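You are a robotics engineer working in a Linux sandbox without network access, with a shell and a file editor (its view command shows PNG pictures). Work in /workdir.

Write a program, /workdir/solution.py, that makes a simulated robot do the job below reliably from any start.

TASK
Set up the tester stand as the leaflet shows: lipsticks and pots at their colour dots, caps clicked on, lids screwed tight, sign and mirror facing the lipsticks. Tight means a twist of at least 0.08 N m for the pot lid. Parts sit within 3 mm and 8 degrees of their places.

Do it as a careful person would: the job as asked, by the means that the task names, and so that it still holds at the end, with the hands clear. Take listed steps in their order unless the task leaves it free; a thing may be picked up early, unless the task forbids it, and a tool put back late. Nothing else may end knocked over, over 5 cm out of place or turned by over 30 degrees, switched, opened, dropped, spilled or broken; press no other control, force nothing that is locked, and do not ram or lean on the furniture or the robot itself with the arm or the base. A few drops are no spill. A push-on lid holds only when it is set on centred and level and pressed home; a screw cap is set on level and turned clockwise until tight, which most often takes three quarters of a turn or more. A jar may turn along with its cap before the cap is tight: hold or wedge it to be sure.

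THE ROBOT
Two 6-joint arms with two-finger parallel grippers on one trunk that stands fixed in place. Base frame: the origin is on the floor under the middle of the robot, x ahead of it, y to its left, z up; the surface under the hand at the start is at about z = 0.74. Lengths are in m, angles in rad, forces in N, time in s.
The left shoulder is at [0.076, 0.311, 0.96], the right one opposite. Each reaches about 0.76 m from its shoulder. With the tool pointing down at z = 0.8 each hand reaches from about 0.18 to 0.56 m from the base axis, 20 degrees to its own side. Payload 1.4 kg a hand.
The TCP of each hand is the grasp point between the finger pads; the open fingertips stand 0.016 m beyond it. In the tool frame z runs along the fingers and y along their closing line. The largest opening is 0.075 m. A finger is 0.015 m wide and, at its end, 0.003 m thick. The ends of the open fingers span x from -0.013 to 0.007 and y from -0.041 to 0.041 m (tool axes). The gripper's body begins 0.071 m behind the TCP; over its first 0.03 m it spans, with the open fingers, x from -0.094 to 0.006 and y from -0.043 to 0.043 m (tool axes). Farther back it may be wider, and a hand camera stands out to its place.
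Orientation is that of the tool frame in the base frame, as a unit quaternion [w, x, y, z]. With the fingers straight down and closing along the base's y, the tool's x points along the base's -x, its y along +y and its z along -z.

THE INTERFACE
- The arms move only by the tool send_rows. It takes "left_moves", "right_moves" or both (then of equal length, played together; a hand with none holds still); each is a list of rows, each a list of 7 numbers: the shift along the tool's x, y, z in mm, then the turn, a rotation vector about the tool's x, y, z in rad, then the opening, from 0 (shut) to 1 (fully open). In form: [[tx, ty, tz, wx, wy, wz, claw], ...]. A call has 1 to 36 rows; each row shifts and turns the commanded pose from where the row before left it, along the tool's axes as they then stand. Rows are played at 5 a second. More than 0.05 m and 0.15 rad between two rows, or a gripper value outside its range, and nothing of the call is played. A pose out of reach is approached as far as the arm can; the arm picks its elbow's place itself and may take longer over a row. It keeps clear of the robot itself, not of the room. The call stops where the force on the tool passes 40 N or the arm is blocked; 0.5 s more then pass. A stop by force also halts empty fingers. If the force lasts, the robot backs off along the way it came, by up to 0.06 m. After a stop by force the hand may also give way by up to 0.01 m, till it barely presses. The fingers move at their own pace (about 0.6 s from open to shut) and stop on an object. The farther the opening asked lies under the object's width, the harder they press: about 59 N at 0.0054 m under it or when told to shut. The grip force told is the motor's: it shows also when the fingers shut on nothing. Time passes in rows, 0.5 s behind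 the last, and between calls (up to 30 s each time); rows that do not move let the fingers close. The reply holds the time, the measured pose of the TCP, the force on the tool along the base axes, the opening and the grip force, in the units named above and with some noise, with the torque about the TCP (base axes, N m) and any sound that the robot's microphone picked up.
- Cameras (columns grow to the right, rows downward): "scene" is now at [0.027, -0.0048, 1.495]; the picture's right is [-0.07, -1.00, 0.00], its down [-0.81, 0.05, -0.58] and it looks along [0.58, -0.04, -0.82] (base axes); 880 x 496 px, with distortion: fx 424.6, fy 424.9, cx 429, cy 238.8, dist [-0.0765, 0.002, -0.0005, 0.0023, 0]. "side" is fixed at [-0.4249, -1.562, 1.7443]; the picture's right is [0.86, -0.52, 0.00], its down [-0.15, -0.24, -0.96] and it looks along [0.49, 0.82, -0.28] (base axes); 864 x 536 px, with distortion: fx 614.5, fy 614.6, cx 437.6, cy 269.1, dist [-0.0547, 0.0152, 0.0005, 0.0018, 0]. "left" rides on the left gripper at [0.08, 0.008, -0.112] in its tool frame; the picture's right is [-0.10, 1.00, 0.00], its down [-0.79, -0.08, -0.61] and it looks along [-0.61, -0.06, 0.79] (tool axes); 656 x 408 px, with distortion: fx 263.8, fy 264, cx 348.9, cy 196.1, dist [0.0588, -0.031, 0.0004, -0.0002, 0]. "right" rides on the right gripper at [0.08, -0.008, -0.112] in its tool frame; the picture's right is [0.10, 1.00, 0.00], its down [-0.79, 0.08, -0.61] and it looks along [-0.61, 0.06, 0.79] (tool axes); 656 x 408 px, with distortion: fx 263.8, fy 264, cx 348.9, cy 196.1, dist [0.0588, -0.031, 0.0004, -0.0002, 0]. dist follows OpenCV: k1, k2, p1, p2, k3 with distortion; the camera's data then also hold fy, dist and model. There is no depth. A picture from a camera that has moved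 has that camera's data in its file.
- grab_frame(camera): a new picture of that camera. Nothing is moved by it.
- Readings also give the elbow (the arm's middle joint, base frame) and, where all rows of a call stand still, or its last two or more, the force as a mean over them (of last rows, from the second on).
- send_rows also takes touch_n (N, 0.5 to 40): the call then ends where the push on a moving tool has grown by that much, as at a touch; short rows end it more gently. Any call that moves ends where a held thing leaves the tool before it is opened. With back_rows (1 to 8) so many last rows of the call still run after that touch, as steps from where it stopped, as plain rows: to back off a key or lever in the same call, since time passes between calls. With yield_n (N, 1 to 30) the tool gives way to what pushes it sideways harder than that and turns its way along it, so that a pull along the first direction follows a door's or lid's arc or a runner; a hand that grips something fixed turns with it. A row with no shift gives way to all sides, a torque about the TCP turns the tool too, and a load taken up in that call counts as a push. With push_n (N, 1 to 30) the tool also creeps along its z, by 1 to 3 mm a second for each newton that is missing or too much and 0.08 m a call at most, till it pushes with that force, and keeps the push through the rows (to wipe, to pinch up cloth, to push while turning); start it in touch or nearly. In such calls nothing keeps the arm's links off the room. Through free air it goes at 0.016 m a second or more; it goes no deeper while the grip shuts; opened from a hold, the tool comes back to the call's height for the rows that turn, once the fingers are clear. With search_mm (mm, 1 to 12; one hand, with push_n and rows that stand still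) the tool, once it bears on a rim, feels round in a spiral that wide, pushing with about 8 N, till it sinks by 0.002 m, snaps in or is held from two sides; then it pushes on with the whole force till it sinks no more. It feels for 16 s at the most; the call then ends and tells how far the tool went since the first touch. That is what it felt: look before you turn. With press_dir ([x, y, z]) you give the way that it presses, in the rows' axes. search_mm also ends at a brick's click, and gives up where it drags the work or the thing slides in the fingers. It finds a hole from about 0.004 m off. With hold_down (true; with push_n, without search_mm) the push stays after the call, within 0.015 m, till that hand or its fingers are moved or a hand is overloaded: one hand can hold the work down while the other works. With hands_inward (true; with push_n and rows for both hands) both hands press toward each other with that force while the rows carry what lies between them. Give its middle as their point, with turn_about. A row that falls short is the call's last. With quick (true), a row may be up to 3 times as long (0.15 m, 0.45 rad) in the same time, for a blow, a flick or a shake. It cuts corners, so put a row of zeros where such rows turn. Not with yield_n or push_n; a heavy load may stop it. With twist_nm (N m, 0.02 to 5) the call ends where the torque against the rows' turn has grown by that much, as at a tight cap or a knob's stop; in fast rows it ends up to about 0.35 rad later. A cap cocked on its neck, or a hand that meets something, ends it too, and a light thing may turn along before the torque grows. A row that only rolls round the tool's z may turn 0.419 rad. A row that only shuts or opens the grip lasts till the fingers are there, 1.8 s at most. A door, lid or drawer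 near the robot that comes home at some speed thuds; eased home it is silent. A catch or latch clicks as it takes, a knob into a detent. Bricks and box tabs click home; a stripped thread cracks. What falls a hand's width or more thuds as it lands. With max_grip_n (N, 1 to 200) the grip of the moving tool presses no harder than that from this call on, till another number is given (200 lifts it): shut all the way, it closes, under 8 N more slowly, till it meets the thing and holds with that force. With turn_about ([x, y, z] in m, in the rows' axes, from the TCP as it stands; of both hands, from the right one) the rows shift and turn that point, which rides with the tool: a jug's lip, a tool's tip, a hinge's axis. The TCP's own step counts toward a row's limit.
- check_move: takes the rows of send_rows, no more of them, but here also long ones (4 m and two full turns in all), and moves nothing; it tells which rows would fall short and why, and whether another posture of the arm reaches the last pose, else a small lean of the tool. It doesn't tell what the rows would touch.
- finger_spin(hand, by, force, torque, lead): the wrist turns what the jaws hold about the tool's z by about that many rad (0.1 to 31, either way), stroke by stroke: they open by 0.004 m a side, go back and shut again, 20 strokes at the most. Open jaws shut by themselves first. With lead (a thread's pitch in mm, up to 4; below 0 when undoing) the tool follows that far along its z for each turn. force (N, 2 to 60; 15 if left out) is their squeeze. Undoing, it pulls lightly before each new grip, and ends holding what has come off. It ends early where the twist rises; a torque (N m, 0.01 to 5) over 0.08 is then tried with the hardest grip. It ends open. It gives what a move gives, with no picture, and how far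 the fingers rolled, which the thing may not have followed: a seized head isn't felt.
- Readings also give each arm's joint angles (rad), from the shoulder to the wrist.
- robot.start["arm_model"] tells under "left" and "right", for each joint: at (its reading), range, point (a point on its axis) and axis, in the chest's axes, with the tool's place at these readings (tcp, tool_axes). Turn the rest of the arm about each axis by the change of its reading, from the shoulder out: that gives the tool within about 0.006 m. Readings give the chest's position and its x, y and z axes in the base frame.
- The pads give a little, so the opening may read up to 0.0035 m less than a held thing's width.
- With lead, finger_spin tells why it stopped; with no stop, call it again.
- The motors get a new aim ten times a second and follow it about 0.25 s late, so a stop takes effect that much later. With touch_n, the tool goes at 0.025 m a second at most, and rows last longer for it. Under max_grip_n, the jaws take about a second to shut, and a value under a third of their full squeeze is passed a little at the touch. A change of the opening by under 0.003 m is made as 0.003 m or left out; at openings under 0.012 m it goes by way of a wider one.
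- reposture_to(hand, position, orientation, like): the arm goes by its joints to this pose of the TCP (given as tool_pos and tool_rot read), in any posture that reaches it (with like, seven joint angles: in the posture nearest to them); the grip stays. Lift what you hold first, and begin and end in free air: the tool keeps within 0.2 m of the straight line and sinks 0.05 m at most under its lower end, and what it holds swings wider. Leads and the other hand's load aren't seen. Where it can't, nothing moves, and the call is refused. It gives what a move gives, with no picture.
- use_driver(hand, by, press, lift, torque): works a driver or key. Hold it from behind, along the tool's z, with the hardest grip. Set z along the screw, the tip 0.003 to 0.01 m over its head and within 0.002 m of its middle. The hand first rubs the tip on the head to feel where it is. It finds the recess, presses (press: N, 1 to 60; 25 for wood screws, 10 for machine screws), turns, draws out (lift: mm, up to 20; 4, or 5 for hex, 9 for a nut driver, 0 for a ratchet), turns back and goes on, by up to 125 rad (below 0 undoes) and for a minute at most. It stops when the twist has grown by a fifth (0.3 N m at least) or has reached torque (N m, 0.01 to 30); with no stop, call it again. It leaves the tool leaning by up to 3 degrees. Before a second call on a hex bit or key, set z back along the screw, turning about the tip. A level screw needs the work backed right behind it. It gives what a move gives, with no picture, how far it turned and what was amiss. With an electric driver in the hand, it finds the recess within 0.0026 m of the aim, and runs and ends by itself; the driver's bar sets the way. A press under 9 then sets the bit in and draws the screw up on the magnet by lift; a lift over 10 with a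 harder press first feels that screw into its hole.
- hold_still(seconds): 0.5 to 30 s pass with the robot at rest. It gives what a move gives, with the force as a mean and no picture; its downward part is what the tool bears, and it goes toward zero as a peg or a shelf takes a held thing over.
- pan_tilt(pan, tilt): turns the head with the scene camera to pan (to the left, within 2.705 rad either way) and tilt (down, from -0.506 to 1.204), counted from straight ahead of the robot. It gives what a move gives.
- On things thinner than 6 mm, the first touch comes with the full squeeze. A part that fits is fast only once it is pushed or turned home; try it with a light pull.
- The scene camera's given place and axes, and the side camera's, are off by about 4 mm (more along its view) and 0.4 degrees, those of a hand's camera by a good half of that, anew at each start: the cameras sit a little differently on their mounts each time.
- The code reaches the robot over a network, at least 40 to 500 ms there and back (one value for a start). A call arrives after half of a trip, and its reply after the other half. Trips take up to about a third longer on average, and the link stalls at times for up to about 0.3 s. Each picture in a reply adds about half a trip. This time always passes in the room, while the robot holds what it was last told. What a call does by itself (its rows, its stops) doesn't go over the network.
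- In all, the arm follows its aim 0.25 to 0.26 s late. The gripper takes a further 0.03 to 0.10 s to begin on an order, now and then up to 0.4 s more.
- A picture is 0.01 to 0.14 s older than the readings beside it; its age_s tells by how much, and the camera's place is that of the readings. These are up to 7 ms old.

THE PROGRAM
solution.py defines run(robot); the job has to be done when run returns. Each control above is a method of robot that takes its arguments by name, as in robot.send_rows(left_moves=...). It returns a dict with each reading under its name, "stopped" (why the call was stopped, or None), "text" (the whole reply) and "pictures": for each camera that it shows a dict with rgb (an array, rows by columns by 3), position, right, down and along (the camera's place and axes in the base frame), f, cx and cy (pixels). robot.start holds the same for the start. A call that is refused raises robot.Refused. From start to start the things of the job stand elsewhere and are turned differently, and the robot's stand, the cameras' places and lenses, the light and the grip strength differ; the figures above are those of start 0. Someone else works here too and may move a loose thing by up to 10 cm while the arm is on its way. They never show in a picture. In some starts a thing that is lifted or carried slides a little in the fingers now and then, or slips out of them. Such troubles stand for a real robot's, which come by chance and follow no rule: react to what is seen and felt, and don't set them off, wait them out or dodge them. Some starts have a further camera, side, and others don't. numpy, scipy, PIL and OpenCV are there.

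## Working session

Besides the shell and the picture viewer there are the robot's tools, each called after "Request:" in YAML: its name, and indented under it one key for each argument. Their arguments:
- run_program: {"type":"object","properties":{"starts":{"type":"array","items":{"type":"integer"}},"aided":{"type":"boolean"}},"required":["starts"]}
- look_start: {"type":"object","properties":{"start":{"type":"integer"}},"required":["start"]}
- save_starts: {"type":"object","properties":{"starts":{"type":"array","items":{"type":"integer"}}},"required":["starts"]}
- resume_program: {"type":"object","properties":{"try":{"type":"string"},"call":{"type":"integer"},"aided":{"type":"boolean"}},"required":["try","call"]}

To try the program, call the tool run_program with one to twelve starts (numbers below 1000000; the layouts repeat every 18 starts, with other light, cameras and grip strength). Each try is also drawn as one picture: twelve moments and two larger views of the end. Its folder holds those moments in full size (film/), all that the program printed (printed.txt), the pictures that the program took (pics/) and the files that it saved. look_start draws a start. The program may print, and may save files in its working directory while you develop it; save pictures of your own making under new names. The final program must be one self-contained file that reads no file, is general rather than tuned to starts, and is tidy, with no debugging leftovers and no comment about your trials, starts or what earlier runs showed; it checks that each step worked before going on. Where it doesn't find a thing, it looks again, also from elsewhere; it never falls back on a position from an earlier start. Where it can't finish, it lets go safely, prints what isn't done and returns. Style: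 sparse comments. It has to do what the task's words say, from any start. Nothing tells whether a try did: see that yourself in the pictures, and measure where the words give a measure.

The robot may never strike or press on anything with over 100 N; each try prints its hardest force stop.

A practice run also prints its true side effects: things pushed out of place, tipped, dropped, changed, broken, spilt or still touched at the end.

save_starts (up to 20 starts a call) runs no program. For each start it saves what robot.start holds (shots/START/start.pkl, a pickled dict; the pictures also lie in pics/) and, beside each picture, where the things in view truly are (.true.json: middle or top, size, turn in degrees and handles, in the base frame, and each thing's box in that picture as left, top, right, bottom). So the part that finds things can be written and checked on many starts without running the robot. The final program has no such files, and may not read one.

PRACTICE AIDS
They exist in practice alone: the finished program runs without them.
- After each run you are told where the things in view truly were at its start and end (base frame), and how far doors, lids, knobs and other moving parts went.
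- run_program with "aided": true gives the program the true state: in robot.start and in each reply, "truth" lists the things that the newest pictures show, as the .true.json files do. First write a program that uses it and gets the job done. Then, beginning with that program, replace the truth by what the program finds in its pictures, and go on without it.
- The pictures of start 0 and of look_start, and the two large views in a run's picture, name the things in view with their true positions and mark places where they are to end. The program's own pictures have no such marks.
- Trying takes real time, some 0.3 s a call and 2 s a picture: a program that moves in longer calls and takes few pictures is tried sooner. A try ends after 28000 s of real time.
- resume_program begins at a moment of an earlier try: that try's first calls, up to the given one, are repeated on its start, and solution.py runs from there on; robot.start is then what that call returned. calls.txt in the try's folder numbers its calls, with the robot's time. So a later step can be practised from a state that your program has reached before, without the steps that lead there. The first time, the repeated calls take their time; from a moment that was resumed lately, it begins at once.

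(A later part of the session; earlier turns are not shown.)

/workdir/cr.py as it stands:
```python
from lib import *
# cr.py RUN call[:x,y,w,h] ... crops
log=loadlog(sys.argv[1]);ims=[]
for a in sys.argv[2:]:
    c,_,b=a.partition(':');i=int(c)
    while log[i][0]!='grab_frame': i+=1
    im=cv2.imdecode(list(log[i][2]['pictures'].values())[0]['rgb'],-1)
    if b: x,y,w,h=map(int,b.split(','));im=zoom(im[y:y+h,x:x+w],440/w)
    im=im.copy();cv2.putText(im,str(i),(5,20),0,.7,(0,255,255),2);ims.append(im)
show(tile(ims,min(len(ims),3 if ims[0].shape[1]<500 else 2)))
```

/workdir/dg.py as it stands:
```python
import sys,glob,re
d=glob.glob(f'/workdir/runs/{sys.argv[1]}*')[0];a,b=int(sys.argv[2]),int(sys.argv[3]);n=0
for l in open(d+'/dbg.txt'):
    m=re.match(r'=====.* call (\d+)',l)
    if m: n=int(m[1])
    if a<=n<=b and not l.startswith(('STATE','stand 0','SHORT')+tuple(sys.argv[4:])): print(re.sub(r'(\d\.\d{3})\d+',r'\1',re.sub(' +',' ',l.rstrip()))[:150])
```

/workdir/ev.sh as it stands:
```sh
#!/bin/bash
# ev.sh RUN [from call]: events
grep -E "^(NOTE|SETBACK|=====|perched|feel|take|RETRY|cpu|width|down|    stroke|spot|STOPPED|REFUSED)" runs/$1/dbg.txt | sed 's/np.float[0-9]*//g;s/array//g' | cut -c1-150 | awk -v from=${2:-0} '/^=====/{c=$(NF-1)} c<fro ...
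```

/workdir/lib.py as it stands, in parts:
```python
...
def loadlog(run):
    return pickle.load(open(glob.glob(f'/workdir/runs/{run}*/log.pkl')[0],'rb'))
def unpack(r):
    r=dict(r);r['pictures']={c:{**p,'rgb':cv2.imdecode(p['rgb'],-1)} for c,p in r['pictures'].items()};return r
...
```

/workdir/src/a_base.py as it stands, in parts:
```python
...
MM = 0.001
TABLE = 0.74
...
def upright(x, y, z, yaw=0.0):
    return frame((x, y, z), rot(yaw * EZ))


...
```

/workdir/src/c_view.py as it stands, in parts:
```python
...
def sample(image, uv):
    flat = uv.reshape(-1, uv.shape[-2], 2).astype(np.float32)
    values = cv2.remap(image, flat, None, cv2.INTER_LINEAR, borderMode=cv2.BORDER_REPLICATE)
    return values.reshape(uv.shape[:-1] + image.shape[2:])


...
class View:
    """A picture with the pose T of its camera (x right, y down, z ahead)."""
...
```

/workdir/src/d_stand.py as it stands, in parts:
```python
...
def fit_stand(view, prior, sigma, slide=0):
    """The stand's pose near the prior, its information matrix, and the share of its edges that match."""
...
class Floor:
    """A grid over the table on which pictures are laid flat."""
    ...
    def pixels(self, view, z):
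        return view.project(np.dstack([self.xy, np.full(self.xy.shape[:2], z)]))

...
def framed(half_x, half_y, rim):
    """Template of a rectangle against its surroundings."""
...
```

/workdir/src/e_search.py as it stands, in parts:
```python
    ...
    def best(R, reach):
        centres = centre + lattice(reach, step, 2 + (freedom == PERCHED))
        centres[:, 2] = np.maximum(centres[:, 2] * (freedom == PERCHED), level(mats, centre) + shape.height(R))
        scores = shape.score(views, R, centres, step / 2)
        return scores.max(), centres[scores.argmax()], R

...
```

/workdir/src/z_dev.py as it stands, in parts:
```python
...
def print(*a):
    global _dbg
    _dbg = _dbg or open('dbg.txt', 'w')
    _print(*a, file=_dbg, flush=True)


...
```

```bash
cd /workdir && ./ev.sh 045_start53 | cut -c1-200 | sed -n 1,200p; python dg.py 045_start46 594 641;  python dg.py 045_start46 1050 1210 | cut -c1-110 | awk 'NR<75'
```

```text
===== blue pot right call 98 247.4
   spot 1 blue pot 0.6 0.59 [-2.  1.  0.] 0 <pot 0.6 lean lean h 0.023> w0.0353
===== yellow pot right call 124 300.9
   spot 1 yellow pot 0.52 0.52 [-1.  1.  0.] 0 <pot 0.64 lean lean h 0.023> w0.0353
===== green pot right call 149 355.8
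   spot 1 green pot 0.63 0.64 [-2.  1.  0.] 0 <pot 0.63 lean lean h 0.023> w0.0353
===== lid right call 174 411.6
   spot 1 lid 0.62 0.62 [2. 2. 0.] 0 <lid 0.16 lean lean h 0.01> w0.034
   RETRY
   STOPPED 193 stopped in row 27 (right hand): the held thing left the tool; the commanded pose is now the measured one
   SETBACK in fit: the lid has slipped from the fingers
   SETBACK the lid has slipped from the fingers call 194
   perched green pot [((0.22), ([0.352, 0.063, 0.77 ])), ((0.22), ([0.353, 0.062, 0.765])), ((0.21), ([0.355, 0.059, 0.775])), ((0.23), ([0.357, 0.02 , 0
   perched lid [((0.46), ([0.353, 0.061, 0.801])), ((0.45), ([0.354, 0.061, 0.8  ])), ((0.23), ([ 0.75 , -0.012,  0.792])), ((0.43), ([0.353, 0.061, 0.8 
===== lid right call 238 595.2
   spot 3 lid 0.58 0.59 [0. 1. 0.] 2 <lid 0.27 lean lean h 0.01> w0.034
   RETRY
   RETRY
   RETRY
   SETBACK in fit: the lid does not find its thread
   RETRY
   RETRY
   RETRY
   SETBACK in fit: the lid does not find its thread
   SETBACK the lid does not find its thread call 319
   down [ 1.6 -2.1  4.3 -0.9 -2.7  5.8]
===== lid right call 368 1032.7
   spot 1 lid 0.63 0.63 [-1. -1.  0.] 0 <lid 0.07 lean lean h 0.01> w0.034
       stroke 3.75 18 6 0.034
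       stroke 2.2500000000000004 14 58 0.034
===== lid right call 437 1188.1
   spot 1 lid 0.63 0.63 [0. 1. 0.] 0 <lid 0.14 lean lean h 0.01> w0.0343
       stroke 3.75 16 9 0.0337
       stroke 2.25 15 37 0.034
===== swab cup right call 504 1336.0
   spot 3 swab cup 0.49 0.5 [2. 1. 0.] 0 <cup 4.62 lean lean h 0.026000000000000002> w0.0323
   down [  2.4  -5.6  -1.3  -2.9   3.2 -18.8]
===== swab cup right call 530 1407.0
   spot 3 swab cup 0.5 0.49 [-6.  0.  0.] 0 <cup 1.85 lean lean h 0.036000000000000004> w0.0327
   down [  2.2  -3.9   1.6  -0.4  -4.1 -13.7]
===== swab cup right call 551 1455.3
   spot 3 swab cup 0.54 0.53 [-8.      0.     -0.0157] 0 <cup 3.07 lean lean h 0.036000000000000004> w0.033
   down [ 0.5 -2.  -2.1 -3.4  3.1 -2.7]
===== swab cup right call 576 1506.5
   spot 1 swab cup 0.38 0.38 [-4. -3.  0.] 0 <cup 0.06 lean lean h 0.036000000000000004> w0.0327
===== brown lipstick left call 603 1566.5
   spot 1 brown lipstick 0.47 0.5 [3. 4. 0.] 0 <lipstick 1.12 lean lean h 0.023> w0.0178
===== purple lipstick left call 636 1646.8
   spot 1 purple lipstick 0.55 0.52 [0. 1. 0.] 0 <lipstick 0.92 lean lean h 0.023> w0.0178
===== pink lipstick left call 663 1710.7
   spot 1 pink lipstick 0.51 0.51 [1. 1. 0.] 0 <lipstick 0.62 lean lean h 0.023> w0.0182
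===== red lipstick left call 689 1773.6
   spot 1 red lipstick 0.57 0.58 [0. 1. 0.] 0 <lipstick 0.95 lean lean h 0.023> w0.0178
===== orange lipstick left call 716 1839.0
   spot 1 orange lipstick 0.6 0.6 [1. 1. 0.] 0 <lipstick 1.78 lean lean h 0.023> w0.0182
   down [ 0.2 -2.1  1.6  0.7 -6.3 -8.7]
===== orange lipstick left call 731 1868.0
   spot 1 orange lipstick 0.55 0.48 [-3.  0.  0.] 0 <lipstick 3.31 lean lean h 0.039> w0.0139
   SETBACK the orange lipstick has slipped from the fingers call 745
   STOPPED 748 stopped in row 5 (left hand): the held thing left the tool; the commanded pose is now the measured one
   SETBACK the arm was stopped on its way: stopped in row 5 (left hand): the held thing left the tool; the commanded pose is now the measured one call 74
   perched orange lipstick [((0.49), ([0.425, 0.33 , 0.753])), ((0.35), ([0.423, 0.331, 0.752])), ((0.49), ([0.424, 0.33 , 0.753])), ((0.16), ([ 0.753, -
===== orange lipstick left call 792 2024.2
   spot 1 orange lipstick 0.57 0.46 [ 1.      0.     -3.6402] 0 <lipstick 1.37 lean lean h 0.023> w0.0182
   down [ 1.5  0.2  0.7  4.1  0.7 -0.6]
===== orange lipstick left call 808 2065.9
   spot 1 orange lipstick 0.58 0.57 [0. 3. 0.] 0 <lipstick 3.27 lean lean h 0.039> w0.0139
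   down [  1.9  -0.2   0.1   3.8 -10.2  -5.9]
===== orange lipstick left call 824 2095.7
   spot 1 orange lipstick 0.55 0.55 [ 0. -2.  0.] 0 <lipstick 0.66 lean lean h 0.023> w0.0178
   RETRY
===== cap left call 869 2196.5
   spot 1 cap 0.64 0.64 [-2.  0.  0.] 0 <cap 0.42 lean lean h 0.028> w0.0191
===== cap left call 894 2242.4
   spot 1 cap 0.77 0.77 [1. 1. 0.] 0 <cap 0.85 lean lean h 0.028> w0.0191
===== cap left call 919 2296.6
   spot 1 cap 0.72 0.72 [-1. -1.  0.] 0 <cap 0.87 lean lean h 0.028> w0.0195
===== cap left call 944 2344.6
   spot 1 cap 0.59 0.6 [-1.  1.  0.] 0 <cap 2.92 lean lean h 0.028> w0.0191
   down [-0.8  1.1 -0.6  2.8 -0.8  3.9]
===== cap left call 960 2378.0
   spot 1 cap 0.53 0.53 [ 2. -1.  0.] 0 <cap 0.16 lean lean h 0.028> w0.0188
===== cap left call 985 2421.8
   spot 3 cap 0.75 0.74 [-2.  1.  0.] 0 <cap 3.11 lean lean h 0.028> w0.0188
   down [-1.4 -1.2  2.2 -0.4 -4.9 -6.3]
===== cap left call 1007 2484.9
   spot 3 cap 0.66 0.65 [ 5.      5.     -0.0095] 0 <cap 3.64 lean lean h 0.028> w0.0188
   down [-1.6 -0.   5.6  1.1 -0.8 -3.9]
===== cap left call 1029 2540.7
   spot 1 cap 0.58 0.58 [2. 0. 0.] 0 <cap 0.46 lean lean h 0.028> w0.0188
   SETBACK no green pot is in sight and in reach call 1066
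   perched green pot [((0.51), ([0.349, 0.046, 0.792])), ((0.52), ([0.349, 0.046, 0.792])), ((0.48), ([0.349, 0.046, 0.792])), ((0.49), ([0.349, 0.046, 0
===== green pot right call 1104 2724.7
   spot 3 green pot 0.48 0.47 [0. 0. 2.] 2 <pot 1.1 lean lean h 0.023> w0.0356
   RETRY
===== lid right call 1143 2835.9
   spot 3 lid 0.59 0.59 [6. 1. 0.] 0 <lid 0.66 lean lean h 0.01> w0.034
       stroke 3.75 12 12 0.0333
       stroke 3.75 18 4 0.0337
       stroke 1.3 15 51 0.0333
===== mirror right call 1241 3063.1
   spot plate 0.42 [0.006 0.001 0.   ] <mirror 2.35 lean lean h 0.08700000000000001> w0.0033
===== sign left call 1277 3132.0
   spot plate 0.43 [-0.003 -0.002  0.   ] <sign 2.71 lean lean h 0.08700000000000001> w0.0036
   RETRY
   RETRY
   RETRY
   cpu 190 calls 1366
===== cap left call 594 1127.6
spot 3 cap 0.7 0.71 [-5. 2. 0.] 0
take cap 3.24 False lean -45.0 skew 0.0 0.034 0.028
sharpen 0.33 1.0 [-1. 0. -0.503]
STOPPED 604 stopped in row 4 (left hand): the force on the tool passed its limit at 40 N (the readings are from after the stop); the commanded pose is
SETBACK the hand was stopped near the cap call 605
found sign 0.57 [0.652 0.185 0.796 ] [0. 0. 1.] False
found cap 0.82 [0.56 0.157 0.756] [0.89 0.46 0. ] False
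found cap 0.81 [0.571 0.272 0.756] [0.81 0.58 0. ] False
found cap 0.79 [0.569 0.206 0.756] [ 0.36 -0.93 0. ] False
found cap 0.69 [0.617 0.069 0.75 ] [-0.52 -0.85 0. ] False
found cap 0.69 [0.345 0.251 0.75 ] [-0.66 0.75 0. ] False
===== mirror right call 1206 2209.0
spot plate 0.4 [0. 0. 0.]
take mirror 1.36 True lean 0.0 skew 0.0 0.018 0.087
sharpen 0.39 1.0 [ 0.358 -0.298 -0.079]
sharpen 0.4 1.0 [ 0.272 -0.335 0.017]
miss [ 1.4 -0.1 0.4 1.1 8.5 13. ]
pinch 0.003 [ 0.001 0.000 -0.001] [ 1.5 -0.9 4.2]
drawn [-0.000 0.001 0.030] 0.003 [-0.3 -0.7 -3.2]
width 0.003 56.8
held plate 1.12
plate 0.89 [-1.3 0.1 0. -0.2 -3.3 2.8]
 hover [1.9 5.1 8.6] [ 150. -217. -2.] [0. 1.7 2.1] 0.003
 touch [ 2.1 5.3 -7.6] [ 152. -217. 2.] [-0.1 -0.2 2. ] 0.003
 shoved [ 1.1 5.8 -6.6] [ 159. -221. 3.] [6.1 1.9 0.1] 0.003
 shoved [ 0.6 6.7 -8.5] [ 157. -113. 7.] [-3.7 -2.6 -1.8] 0.003
 shoved [ -0.4 6.9 -11.4] [152. -2. 1.] [-6.4 -2.5 -1.9] 0.003
 shoved [ 0.2 6.5 -11.1] [151. -3. 6.] [-3.9 -1. -1.2] 0.003
 end [ -0.3 0.9 -11.5] [141. -3. 4.] [ 6.1 5.5 -1.2] 0.003
 end [ 0.2 0.3 -12.8] [80. -1. 1.] [-4. -3. -2.3] 0.003
 end [ -0. -0.7 -15.8] [0. 1. 0.] [-6.3 -3.1 -0.9] 0.003
 home [ -0.3 0.2 -22.4] [ 1. 2. -7.] [0.7 1.1 4.7] 0.003
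seated mirror 0.55
```

```bash
cd /workdir && for s in `seq 36 53`; do f=`ls runs/04[45]_start$s/dbg.txt`; awk -v s=$s '/^=====/{k=$2; c=$(NF-1)} k=="lid" && /^hold/{h=h" "$3 $4} k=="lid" && /hover|  down|turned/{gsub(/ +/," "); split($0,a,"]"); t=t a[1]"]"; if($1=="turned"){print s,c,t,a[2]; t=""}}' $f; done | cut -c1-150
```

```text
36 185  hover [1.4 1. 3.1] down [ 0.1 0.4 -2.5] turned [-0.4 -0.4 -5. ]  [ -10. 7. 2689.
36 276  hover [-0.7 0. 3.5] down [-1.6 0.7 -4.4] turned [-0. -0.7 -6.5]  [ -7. 7. 2689.
36 360  hover [0.8 1.3 3.2] down [ 0.6 1.7 -1. ] turned [ 0.5 0.2 -5.5]  [ -8. 1. 2689.
37 174  hover [-0.3 -0.7 3. ] down [ 0.7 -0.4 -3.7] turned [ 1.1 -0.5 -7. ]  [ -21. 5. 2693.
37 261  hover [0.3 0.3 1.8] down [ 0.9 1.4 -0.3] turned [-5.7 1.8 -0.1]  [ 16. -4. 2704.
37 261  hover [-1.3 0.5 2. ] down [-1.9 1.2 -3.9] turned [-0.9 0.6 -5.1]  [ -9. -1. 2698.
37 357  hover [0.1 0.3 2.4] down [-0.4 1.2 -3.1] turned [-0.7 1.3 -4.3]  [ -9. -6. 2693.
38 174  hover [0.5 0.4 4.4] down [ 1. -0.2 -3.7] turned [-0.4 -0.3 -7.9]  [ -13. 1. 2700.
38 248  hover [ 1.1 -1.8 3.1] down [ 0.7 -0.5 -0.8] turned [-0.7 1. -5.8]  [ -3. 7. 2699.
38 318  hover [-0.1 -1.4 3. ] down [-0.9 -1.2 -0.5] turned [-1.1 1.3 -5.5]  [ -2. -0. 2701.
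39 158  hover [0.4 0. 3.5] down [ 0.5 -0.4 -2.9] turned [-0.4 -0.9 -7.1]  [ -12. 1. 2697.
39 243  hover [-0.6 -0.1 2.6] down [-1. 0.6 -3.6] turned [ 0. -0.9 -7.7]  [ -13. 3. 2697.
39 319  hover [ 0.2 -1. 2. ] down [-0.9 0.9 -6.5] turned [ 0.1 -0.6 -7.8]  [ -10. 8. 2696.
40 186  hover [-0.8 -0.1 1.8] down [-1.6 1.9 -2. ] turned [ 0.6 -1.4 -6.2]  [ -5. 1. 2695.
40 272  hover [ 1. -0.4 1.5] down [-0.1 0.2 -2.5] turned [-0.7 0.9 -4.2]  [ 5. -11. 2701.
40 362  hover [-0.6 -0.2 2.5] down [-0.8 0.7 -3.7] turned [-0.6 0.2 -5.4]  [ 0. 1. 2697.
41 174  hover [2. 0.1 3.8] down [2.4 0.2 0.1] turned [-2.5 1.8 -3.9]  [ 2. -4. 2707.
41 243  hover [-0.9 0.7 2.4] down [-1.4 0.3 -4.3] turned [-3.6 2.8 -8.6]  [ 2. -1. 2703.
41 312  hover [ 1.9 -1.2 3.2] down [ 1. -1.6 -3. ] turned [-0.7 -0. -4.1]  [ -10. 1. 2699.
42 173  hover [ 0.1 -2.3 1.4] down [-0.7 -0.3 -4.3] turned [-0.1 0.3 -5.8]  [ -6. 1. 2702.
42 241  hover [1.7 0.5 2.8] down [ 2. 1. -1.5] turned [-0.1 0.3 -5.1]  [ -8. 2. 2692.
42 364  hover [ 1.2 -0.3 3.4] down [1.2 0.1 0.6] turned [-1. 2.9 -1.3]  [ -3. -11. 2704.
42 364  hover [ 0.5 -0.3 3. ] down [0.7 0.2 0.2] turned [-0.7 2.2 -1.3]  [ -1. -8. 2703.
43 165  hover [ 2.4 -2.1 2.6] down [ 1.9 -1.6 -4.3] turned [-1.1 1.7 -8.4]  [ -9. -1. 2698.
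43 236  hover [-0.9 -1.5 2.2] down [ 0.3 -0.3 -0.9] turned [-0.2 -0.2 -4.4]  [ -12. -1. 2693.
43 331  hover [0.8 0.8 2.6] down [ 1.2 0.4 -0. ] turned [-0. 0.1 -4.7]  [ -10. 6. 2700.
44 186  hover [ 0.9 -0.8 3.4] down [ 1.4 0.3 -2. ] turned [-1. -0.4 -5.9]  [ -7. 6. 2697.
44 271  hover [-1.2 -1.5 1.3] down [-0.4 -1.1 -4. ] turned [ 0.9 -2. -7.9]  [ -18. 11. 2696.
44 374  hover [ 2.4 -0.5 3.4] down [ 1.7 -0.5 -0.8] turned [ 0.2 -0.3 -5.9]  [ -8. -0. 2696.
45 178  hover [1.3 1.1 4.2] down [ 2. 1.7 -0.1] turned [-0.6 -0.2 -4.8]  [ -6. 7. 2701.
45 298  hover [ 0.7 -0.3 3.4] down [ 0.4 -0.3 -3.2] turned [-1.2 0.7 -5.4]  [ 3. -6. 2700.
45 388  hover [-1.2 -0.2 2.1] down [-0.9 0.9 -4.8] turned [ 0.1 -0.7 -6.7]  [ -10. 5. 2695.
46 174  hover [-0.9 -1.4 0.1] down [-0.9 -0.9 -1.9] turned [ 0.2 -0.4 -7.1]  [ -7. 2. 2694.
46 244  hover [ 0.5 -1.5 2.4] down [ 0.1 -0.1 -0.4] turned [-2.7 2. -2.9]  [ 7. -9. 2704.
46 332  hover [0. 0.7 3.8] down [ 0.2 0.4 -1.7] turned [-0.8 0.9 -4.2]  [ 2. -7. 2694.
47 172  hover [ 1.2 -1. 2. ] down [ 0.9 -0.6 -1.6] turned [-2.1 1.3 -3. ]  [ -6. 2. 2700.
47 238  hover [-0.7 0.4 2.9] down [ 0.1 0.7 -3.9] turned [ 1.2 -1.3 -8.4]  [ -18. 7. 2695.
47 317  hover [1.4 0.3 3.8] down [ 1. 0.5 -2.4] turned [-0.1 -0.6 -7.2]  [ -6. 9. 2693.
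48 190  hover [0.6 0.8 3.5] down [ 0.4 0.3 -1. ] turned [-1.4 1.3 -3. ]  [ -6. -9. 2699.
48 285  hover [-0.4 1. 1.9] down [-1.2 1. -1.5] turned [-0.5 1. -4.5]  [ -8. -2. 2697.
48 376  hover [ 0.4 -0.9 2.7] down [-0.6 -0.6 -4. ] turned [ 0.8 -1.7 -8. ]  [ -12. 17. 2697.
49 173  hover [ 0.5 -0.5 1.9] down [ 0.6 0.2 -4.4] turned [-0.8 -0.1 -6.8]  [ -5. -2. 2700.
49 242  hover [0.8 1.4 3.8] down [-1.2 0.8 -4.4] turned [-0.7 0.8 -5.7]  [ -9. 0. 2699.
49 327  hover [2.2 0.2 3.3] down [ 0.8 0.2 -4. ] turned [-0.3 1.1 -5.3]  [ -9. -1. 2700.
50 238  hover [ 0.5 -0.7 1.8] down [ 1. -1.3 -1. ] turned [ 2.8 7.8 -1.6]  [ -13. -40. 2696.
50 238  hover [0.2 0.2 3.1] down [-0.6 1.2 -2.6] turned [ 4.3 6.9 -2.2]  [ -29. -36. 2694.
50 318  hover [-0.2 1. 3.9] down [-0.4 1.3 -2.2] turned [-2.3 -0.3 -1.7]  [ -6. 8. 2701.
50 318  hover [ 0.3 -0.3 3.1] down [ 0.1 -0. -2.9] turned [-1.8 -0.9 -2.1]  [ -7. -1. 2694.
50 522  hover [0.8 1.4 4.2] down [-0.3 2.8 0.8] turned [-1.5 1. -3.8]  [ -9. -0. 2701.
50 591  hover [1.2 0.3 3.1] down [-0.1 0.4 -6. ] turned [-1.2 0.6 -7. ]  [ 0. 2. 2699.
50 679  hover [0.9 0.1 3.3] down [ 0.1 1. -2.3] turned [-0.5 1.1 -3.3]  [ -4. -4. 2701.
51 175  hover [-0.1 -1.2 1.3] down [-0.7 -1.7 -2.2] turned [-1.1 0.7 -6.2]  [ -6. 2. 2699.
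51 263  hover [ 0.6 -0. 3.8] down [ 0.7 -0.2 -3.9] turned [-0.9 0.7 -5.5]  [ -4. -1. 2696.
51 334  hover [-0.2 -0.1 3.2] down [ 0.3 -0.2 -1.2] turned [ 0.1 0. -5.6]  [ -4. 4. 2694.
52 158  hover [ 2.6 -0.1 5.3] down [ 2.3 -0.6 -3.5] turned [-0.8 0.7 -7.2]  [ -6. -3. 2692.
52 245  hover [1.6 0.6 2.9] down [ 0.9 1. -1. ] turned [ 0.3 1.8 -5.6]  [ -5. -2. 2697.
52 314  hover [ 1.2 -1.6 3. ] down [-0.6 -0.1 -2. ] turned [-0.4 0.9 -6.4]  [ -8. -2. 2690.
53 174  hover [ 1.8 -0.1 3.5] down [ 1.9 0.4 -2.8] turned [-6.2 3.6 -1.5]  [ 27. -15. 2696.
53 238  hover [-10. 7.8 16.4] down [-11.8 7.5 10.4] turned [ 3.3 8.1 11.8]  [ -12. -71. 2695.
53 238  hover [ 0.5 -0.9 11.2] down [ 0.3 -0.2 10. ] turned [ 8.1 -0.3 11.8]  [ -30. -39. 2681.
53 238  hover [ 0.9 1.7 10.4] down [2.4 1.3 9.6] turned [10. -2.6 11.5]  [ -44. -27. 2682.
53 238  hover [1.3 0.8 9.6] down [1.8 2.4 8.6] turned [10.6 -4.1 10.6]  [ -47. -27. 2679.
53 238  hover [ 0.8 -1. 9.2] down [ 2.4 -1. 8.2] turned [ 8. -4.8 9.9]  [ -34. -13. 2683.
53 238  hover [1.3 0.3 8.9] down [2.7 0.7 7.8] turned [ 9.7 -5.3 9.9]  [ -44. -16. 2684.
53 368  hover [0.9 0.2 2.2] down [-0.1 0.2 -2.9] turned [-0.3 0.9 -3.7]  [ -2. -12. 2700.
53 437  hover [-0. -0.7 2.1] down [ 0. -0.3 -2.6] turned [-0.8 1.4 -3.4]  [ -0. -16. 2698.
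53 1143  hover [-0.5 0.8 3.8] down [-0.1 1.1 -2.2] turned [ 1. -0. -4.9]  [ -5. -0. 2694.
```

```bash
cd /workdir && python dg.py 045_start53 174 320 | cut -c1-120 | head -70; python cr.py 045_start53 186:200,40,300,300 189:200,40,300,300 197:300,280,200,130 201 253:200,40,300,300 256:200,40,300,300
```

```text
===== lid right call 174 411.6
spot 1 lid 0.62 0.62 [2. 2. 0.] 0
take lid 0.16 True lean 0.0 skew 0.0 0.049 0.01
sharpen 0.59 1.0 [-1.306 -0.094 -0.038]
sharpen 0.49 1.0 [-0.126 0.189 -0.012]
miss [ 0.5 -1.3 0.7 2.2 5. -1.8]
width 0.034 20.0
hold 0.33 [-2.2 0. -0.1 0. -0. -0. ]
hold 0.47 [-0.1 0. -0.1 -0. -0.3 0. ]
hold 0.45 [ 0.6 -0. 0.1 0. 0.3 -0. ]
 hover [ 1.8 -0.1 3.5] [ 1. -2. 4.] [0.3 0.1 2.6] 0.034
 down [ 1.9 0.4 -2.8] [ 4. -3. -1.] [1.9 1.6 5.5] 0.034
 turned [-6.2 3.6 -1.5] [ 27. -15. 2696.] [ 3.5 3.6 -1.1] 0.034
RETRY
STOPPED 193 stopped in row 27 (right hand): the held thing left the tool; the commanded pose is now the measured one
SETBACK in fit: the lid has slipped from the fingers
SETBACK the lid has slipped from the fingers call 194
seated green pot 0.14 0.18 [ 4. 0. -1.] [ 0. -0.05]
seated lid 0.53 0.69 [0. 1. 5.] [-0.2 0.05]
seated yellow pot 0.52 0.55 [0. 2. 0.] [ 0.1 -0.2]
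seated blue pot 0.6 0.62 [ 2. -1. -1.] [-0.1 0. ]
found mirror 0.45 [ 0.656 -0.316 0.796 ] [0. 0. 1.] False
found swab cup 0.52 [ 0.728 -0.219 0.756] [1. 0. 0.] False
found lid 0.57 [ 0.532 -0.209 0.752] [0. 0. 1.] False
found lid 0.47 [ 0.589 -0.352 0.752] [0. 0. 1.] False
seated green pot 0.14 0.23 [-5. 2. 10.] [-0.25 0. ]
perched green pot [(np.float64(0.22), array([0.352, 0.063, 0.77 ])), (np.float64(0.22), array([0.353, 0.062, 0.765])), (
seated lid 0.43 0.55 [-3. 2. 10.] [-0.26 -0.16]
seated lid 0.09 0.13 [-2. -2. -1.] [0.1 0.05]
seated lid 0.04 0.11 [-4. 0. -7.] [0.2 0.05]
perched lid [(np.float64(0.46), array([0.353, 0.061, 0.801])), (np.float64(0.45), array([0.354, 0.061, 0.8 ])), (np.floa
found lid 0.37 [0.353 0.061 0.801] [-0.2 0.06 0.98] False
===== lid right call 238 595.2
spot 3 lid 0.58 0.59 [0. 1. 0.] 2
take lid 0.27 True lean 0.0 skew 0.0 0.049 0.01
sharpen 0.64 1.0 [-0.926 -1.534 -0.097]
sharpen 0.66 1.0 [ 1.072 -0.723 0.030]
miss [-0.5 -0.7 -0.6 7.2 -3.8 2.9]
width 0.034 18.2
hold 0.57 [-0.7 -0. 0.1 0. 0.5 0. ]
hold 0.47 [-2.4 0. 0.1 -0. -0.4 -0. ]
hold 0.32 [-0.2 -0. -0. 0. -0.4 0. ]
 hover [-10. 7.8 16.4] [27. 28. 12.] [-4.1 3.2 12. ] 0.033
 down [-11.8 7.5 10.4] [25. 34. 15.] [-4.7 1.2 13.2] 0.033
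 turned [ 3.3 8.1 11.8] [ -12. -71. 2695.] [2.1 2.9 6.8] 0.033
RETRY
hold 0.22 [ 3.3 0. -0.2 -0. 0.3 -0. ]
hold 0.22 [-4. -0. 0.2 0. -0.4 0. ]
 hover [ 0.5 -0.9 11.2] [ -5. -13. -6.] [-5. -6.1 6.1] 0.033
 down [ 0.3 -0.2 10. ] [ -3. -12. 0.] [-1.9 0.3 12.5] 0.033
 turned [ 8.1 -0.3 11.8] [ -30. -39. 2681.] [4.2 1.7 7.1] 0.033
RETRY
hold 0.4 [ 0. -0. 0.1 0. 0.3 0. ]
hold 0.32 [ 1.1 0. -0.1 -0. 0.1 -0. ]
 hover [ 0.9 1.7 10.4] [-6. -8. 4.] [ 1. 3.2 12.1] 0.033
 down [2.4 1.3 9.6] [ -1. -14. 1.] [-0.6 1.5 15.2] 0.033
 turned [10. -2.6 11.5] [ -44. -27. 2682.] [4.1 0.8 7.5] 0.033
RETRY
SETBACK in fit: the lid does not find its thread
hold 0.4 [-0.6 -0. 0.1 0. 0.2 0. ]
hold 0.34 [ 1. 0. -0.2 -0. -0.4 -0. ]
 hover [1.3 0.8 9.6] [ 4. -6. -7.] [-1.1 1.5 7.8] 0.033
 down [1.8 2.4 8.6] [ 2. -18. -1.] [-0.2 1.6 14.7] 0.033
 turned [10.6 -4.1 10.6] [ -47. -27. 2679.] [3.6 0.8 6.7] 0.033
RETRY
hold 0.33 [ 0.9 -0. 0. 0. 0.4 0. ]
hold 0.27 [ 1.5 0. -0.1 -0. -0.1 -0. ]
 hover [ 0.8 -1. 9.2] [-15. -17. -4.] [-0.5 0.6 9. ] 0.033
 down [ 2.4 -1. 8.2] [-11. -21. -7.] [-1.6 2.5 15.2] 0.033
 turned [ 8. -4.8 9.9] [ -34. -13. 2683.] [3. 0.7 5.9] 0.033
```

View /workdir/v/a.png

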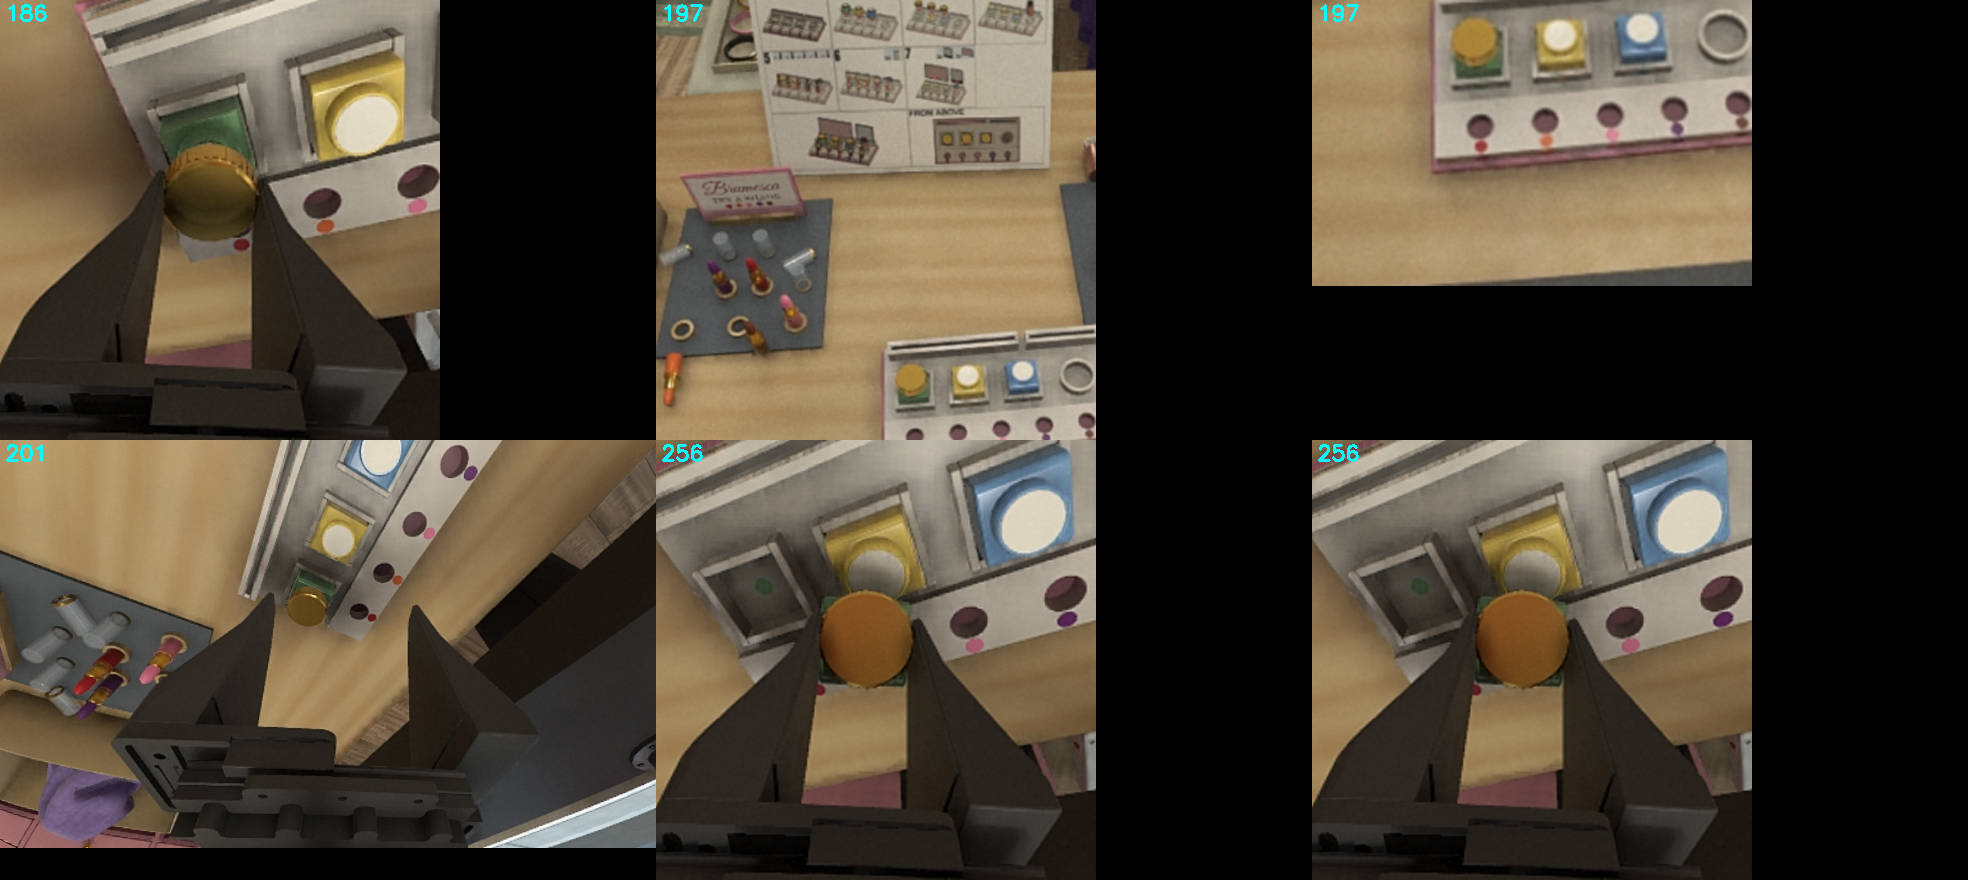

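```bash
cd /workdir && awk '/===== mirror right/{n++} n==1' runs/045_start46/dbg.txt | grep -v "^stand" | sed 's/  */ /g' | cut -c1-110 | head -90; python - <<'E'
from lib import *
log=loadlog('045_start46')
for i in range(598,607):
    n,k,r=log[i];h='left'
    print(i,n,len(k.get(h+'_moves',[])),r.get(h+'_tool_pos'),r.get(h+'_gripper_width'),r.get(h+'_force'),r.get(h+'_joint angles'))
print(log[604][2]['text'][:500])
E
```

```text
===== mirror right call 983 1807.5
spot plate 0.41 [0.004 0. 0. ]
take mirror 2.85 True lean 0.0 skew 0.4537856055185257 0.027 0.08700000000000001
sharpen 0.4 0.87 [-2.5287 2.0347 -0.1053]
sharpen 0.47 0.83 [-0.1006 -1.0391 -0.1151]
miss [ 2.1 1.2 1.5 -4.1 3.4 -3.6]
pinch 0.0062 [-0.0149 0.0025 0.0035] [ 8.2 -0.6 1.3]
drawn [-0.0214 0.0019 0.0262] 0.0037 [ 7.1 -0.4 -1.1]
width 0.003 57.0
held plate 0.94
plate 0.95 [ 2.7 0.2 -0. 1.1 4.1 8.8]
 hover [0.9 4.2 6.6] [ 149. -213. -3.] [-1. -0.4 2.5] 0.003
 touch [0.7 4.8 1.2] [ 144. -216. 6.] [-0.4 0.5 7.9] 0.003
 shoved [ 0.5 4.2 -0.2] [ 143. -219. 6.] [2.3 1.9 9.7] 0.003
 shoved [ 1.6 4. -1.7] [ 150. -121. 3.] [-5.5 -2. 1.4] 0.003
 shoved [ 1.3 3.6 -2.4] [154. -11. -2.] [-5.6 -2.7 2.2] 0.003
 shoved [ 0.8 4. -2.6] [154. -10. -3.] [ 0.2 -1.3 7.4] 0.003
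RETRY
held plate 0.98
plate 1.0 [ 2.7 0.3 -0. 0.6 3.9 9.5]
 hover [4.6 6.9 9. ] [ 154. -217. 1.] [0.1 1.3 2.2] 0.003
 touch [5.3 6.7 8.7] [ 141. -237. 3.] [-0.2 2.2 12.7] 0.003
 shoved [4.3 7.3 8.3] [ 148. -242. 3.] [-0.4 2.8 13.3] 0.003
 shoved [5.3 7. 8.3] [ 152. -137. 2.] [-5.7 -1.8 6. ] 0.003
 shoved [5.4 6.4 8.1] [152. -33. 1.] [-5.1 -2.2 6.2] 0.003
 shoved [5.8 6.3 7.6] [154. -33. 5.] [ 0.7 1.4 12.2] 0.003
RETRY
held plate 0.98
plate 0.95 [ 2.8 0.3 -0. -1.6 3.8 10.3]
 hover [-0.1 6.5 8. ] [ 152. -217. 1.] [-0.2 0.4 1.6] 0.003
 touch [1.5 5.7 1.3] [ 150. -221. 5.] [-0.9 2.3 9. ] 0.003
 shoved [0.4 6.6 0.7] [ 150. -220. 9.] [2.9 0.5 6.2] 0.003
 shoved [ 1. 6.3 -1.1] [ 151. -120. 5.] [-3.7 -1.9 1. ] 0.003
 shoved [ 0.9 6.7 -1.9] [155. -13. 2.] [-5.8 -2.4 2.5] 0.003
 shoved [ 1.6 6.2 -1.8] [155. -14. 6.] [-3.1 -0.7 5.9] 0.003
RETRY
held plate 0.98
plate 0.95 [ 2.8 0.2 -0. 2.2 3.4 7.8]
 hover [ 5.5 5.5 10.6] [ 151. -220. -2.] [-0.1 0.7 1.3] 0.003
 touch [7.2 6.4 8.3] [ 147. -231. 6.] [-1.2 2.8 12.9] 0.003
 shoved [6.6 7.5 7.7] [ 152. -243. 6.] [ 1.8 1.4 12.3] 0.003
 shoved [8.1 7.4 7.8] [ 148. -146. 8.] [-4.2 -1.4 4.5] 0.003
 shoved [9.3 6.8 7.4] [153. -39. 5.] [-4.8 0. 5.4] 0.003
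 shoved [9.2 6.7 7.1] [157. -40. -3.] [ 2.9 2. 14.7] 0.003
RETRY
held plate 0.95
plate 0.95 [ 3.1 0.3 0. 1.1 -11.8 9.3]
 hover [0.2 3.2 9.4] [ 146. -217. 4.] [0.1 1.1 2.4] 0.003
 touch [1.2 4.5 1.5] [ 151. -226. 2.] [-1. -0.3 7.5] 0.003
 shoved [0.6 4.4 0.8] [ 152. -223. 1.] [0.3 1. 4.9] 0.003
 shoved [ 1.3 4.8 -1.8] [ 151. -122. 3.] [-5.4 -1.9 2.2] 0.003
 shoved [ 0.9 4.6 -2.3] [151. -14. -2.] [-5.7 -2.2 1.8] 0.003
 shoved [ 1.2 4.9 -2.5] [152. -14. 2.] [-0.3 -1.3 7. ] 0.003
RETRY
held plate 0.96
plate 0.95 [ 3.1 0.3 0. 2.8 -11.8 9. ]
 hover [3.1 4.4 9.1] [ 151. -217. 1.] [-0.5 0.8 1.7] 0.003
 touch [4.6 4.6 8. ] [ 141. -233. -5.] [-0.6 0.3 12.2] 0.003
 shoved [3.5 5. 7.8] [ 144. -237. -0.] [ 0.2 1.9 12. ] 0.003
 shoved [4.6 5.4 8.1] [ 144. -133. 7.] [-4.2 -1.2 6.7] 0.003
 shoved [5.1 4.4 7.8] [145. -29. -1.] [-5.4 -1.1 6.9] 0.003
 shoved [5.3 4.2 7.5] [146. -29. 3.] [ 0.6 2.9 11.4] 0.003
RETRY
SETBACK in fit: the mirror does not go in
held plate 0.92
plate 0.81 [ 2.7 0.2 0.1 2. -19.6 8.2]
 hover [1.6 5.7 9. ] [ 153. -217. 2.] [-0.3 1.3 2. ] 0.003
 touch [2.8 6. 8.2] [ 140. -234. -2.] [-1.4 1.6 14. ] 0.003
 shoved [1.9 6.5 7.8] [ 144. -234. 4.] [-0.1 1.8 12.9] 0.003
 shoved [ 0.7 6.9 -1.3] [ 153. -123. 4.] [-5. -2.7 2.2] 0.003
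 shoved [ 0.7 6.6 -2.1] [158. -9. -3.] [-5.9 -2. 2.6] 0.003
 shoved [ 0.9 6.2 -2.3] [157. -10. 4.] [ 0.6 -0.1 6. ] 0.003
RETRY
held plate 0.91
plate 0.95 [ 2.9 0.2 0. 4. -21. 6.8]
 hover [ 3.1 4.8 10.2] [ 155. -222. 1.] [-0.8 1.2 0.8] 0.003
 touch [5.2 4.6 8.2] [ 150. -232. -9.] [-1.7 0.6 12. ] 0.003
 shoved [3.8 5.8 7.8] [ 150. -239. 7.] [-0.7 1.9 13.4] 0.003
 shoved [4.6 6.2 8.2] [ 147. -139. 3.] [-6. -1.3 7.3] 0.003
 shoved [5.5 5.7 7.8] [148. -32. -0.] [-5.2 -1.5 7.2] 0.003
 shoved [5.6 5.5 7.7] [147. -32. 3.] [-2.4 0.1 10.1] 0.003
RETRY
held plate 1.0
plate 0.86 [ 2.8 0.3 0.1 0.8 -28.6 8.9]
 hover [2.5 5.2 9.7] [ 154. -222. -2.] [0.3 0.6 2.3] 0.003
 touch [4. 5.3 8. ] [ 147. -232. -8.] [-1.7 1.2 12.9] 0.003
 shoved [3.1 6.2 7.8] [ 149. -237. -1.] [ 0.3 1.8 13.3] 0.003
 shoved [3.6 6.2 7.9] [ 151. -133. 7.] [-5.5 -2. 6.7] 0.003
 shoved [4.3 6.3 7.8] [144. -27. -2.] [-5. -0.2 7.3] 0.003
 shoved [4.5 6.1 7.7] [145. -29. -1.] [-0.6 1.3 10.8] 0.003
598 grab_frame 0 None None None None
599 send_rows 36 [0.3552, 0.2527, 0.8886] 0.0747 [3.6, -0.4, -0.8] [0.305, 0.127, 0.0, 2.061, 0.972, 1.581, -1.861]
600 grab_frame 0 None None None None
601 send_rows 23 [0.3219, 0.2763, 0.7914] 0.0338 [0.8, -0.5, 3.0] [-0.164, 0.079, 0.0, 2.759, -0.201, 0.986, -0.766]
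602 send_rows 5 [0.3369, 0.2713, 0.7728] 0.0338 [-2.2, 0.8, 2.3] [-0.134, 0.223, 0.0, 2.74, -0.36, 0.997, -0.733]
603 grab_frame 0 None None None None
604 send_rows 4 [0.3288, 0.2651, 0.7514] 0.0338 [-2.4, 0.4, 2.6] [-0.112, 0.333, 0.0, 2.761, -0.473, 1.007, -0.707]
605 reposture_to 0 [0.3288, 0.2653, 0.7514] 0.0338 [-2.4, -0.6, 3.0] [-0.112, 0.333, 0.0, 2.761, -0.473, 1.007, -0.709]
606 send_rows 26 [0.2421, 0.517, 0.9689] 0.0338 [-1.8, -3.3, -2.3] [-0.843, 0.143, 0.0, 1.707, 1.22, 1.607, -0.047]
clock: 1155.3
left_tool_pos: [0.3288, 0.2651, 0.7514]
left_tool_rot: [0.334, 0.341, 0.866, -0.148]
left_force: [-2.4, 0.4, 2.6]
left_wrist_torque: [0.07, -0.08, 0.04]
left_gripper_width: 0.0338
left_gripper_force: 0.0
left_joint angles: [-0.112, 0.333, 0.0, 2.761, -0.473, 1.007, -0.707]
left_elbow: [0.1658, 0.312, 1.2092]
right_tool_pos: [0.2517, -0.5072, 0.98]
right_tool_rot: [0.025, 0.387, 0.922, -0.025]
right_force: [-0.1, -0.5, 0.0]
right_wrist_torque: [0.01, -0.04, -0.02]
right_gripper_widt
```

```bash
cd /workdir && cat > t51.py <<'E'
from lib import *
for run in sys.argv[1:]:
  log=loadlog(run);out=[]
  for i,(n,k,r) in enumerate(log):
    if n=='grab_frame' and k['camera']=='scene' and i>200:
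        view=View(unpack(r)['pictures']['scene'])
        floor = Floor(4 * MM)
        red, _, blue = cv2.split(sample(view.rgb.astype(np.float32), floor.pixels(view, TABLE + 0.025)))
        white = np.clip((blue / (red + 1) - 0.78) / 0.12, 0, 1) * np.clip((blue - 108) / 20, 0, 1)
        yaws, allowed = np.radians(np.arange(0, 180, 3)), (floor.xy[..., 0] < 0.68) & (np.abs(floor.xy[..., 1]) < 0.42)
        guesses = sorted(floor.best(white, framed(0.136, 0.072, 0.014), 0.18, yaws, allowed))
        sigma = (0.03, 0.03, 0.005, 0.007, 0.007, 0.2)
        _,x,y,yaw=guesses[-1]
        fits = [fit_stand(view, upright(x, y, TABLE, yaw + turn), sigma, 8) for turn in (0, np.pi)]
        out.append((i,*[round(float(f[2]),2) for f in fits]))
  print(run,out)
E
python t51.py 045_start50 045_start53 045_start46 045_start45 045_start47 044_start36 044_start41
```

```text
045_start50 [(282, 0.23, 0.86), (817, 0.24, 0.77), (941, 0.24, 0.72), (979, 0.24, 0.72), (1033, 0.24, 0.72), (1110, 0.17, 0.16), (1112, 0.15, 0.16), (1114, 0.26, 0.7), (1115, 0.25, 0.71), (1117, 0.15, 0.17), (1119, 0.25, 0.72), (1189, 0.27, 0.7), (1298, 0.26, 0.73), (1615, 0.23, 0.71), (1663, 0.27, 0.71), (1833, 0.26, 0.67), (1834, 0.25, 0.67), (1846, 0.26, 0.69), (1884, 0.27, 0.69), (1922, 0.25, 0.68), (1960, 0.27, 0.68), (1998, 0.26, 0.68), (2011, 0.25, 0.68), (2049, 0.26, 0.67), (2087, 0.21, 0.68), (2125, 0.23, 0.68)]
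045_start53 [(287, 0.27, 0.84), (328, 0.27, 0.85), (752, 0.21, 0.74), (859, 0.23, 0.72), (1056, 0.22, 0.73), (1068, 0.25, 0.72), (1277, 0.27, 0.72), (1363, 0.22, 0.64)]
045_start46 [(568, 0.21, 0.7), (607, 0.23, 0.7), (1079, 0.23, 0.71), (1165, 0.24, 0.72), (1241, 0.24, 0.68), (1297, 0.25, 0.62)]
045_start45 [(466, 0.2, 0.83), (504, 0.22, 0.84), (575, 0.25, 0.81), (576, 0.24, 0.8), (795, 0.28, 0.71), (1107, 0.27, 0.72), (1146, 0.28, 0.66)]
045_start47 [(624, 0.2, 0.72), (912, 0.17, 0.69), (960, 0.21, 0.65)]
044_start36 [(620, 0.26, 0.71), (669, 0.26, 0.7), (996, 0.29, 0.66), (1035, 0.25, 0.63)]
044_start41 [(634, 0.23, 0.74), (775, 0.22, 0.74), (1000, 0.25, 0.72), (1069, 0.23, 0.68)]
```

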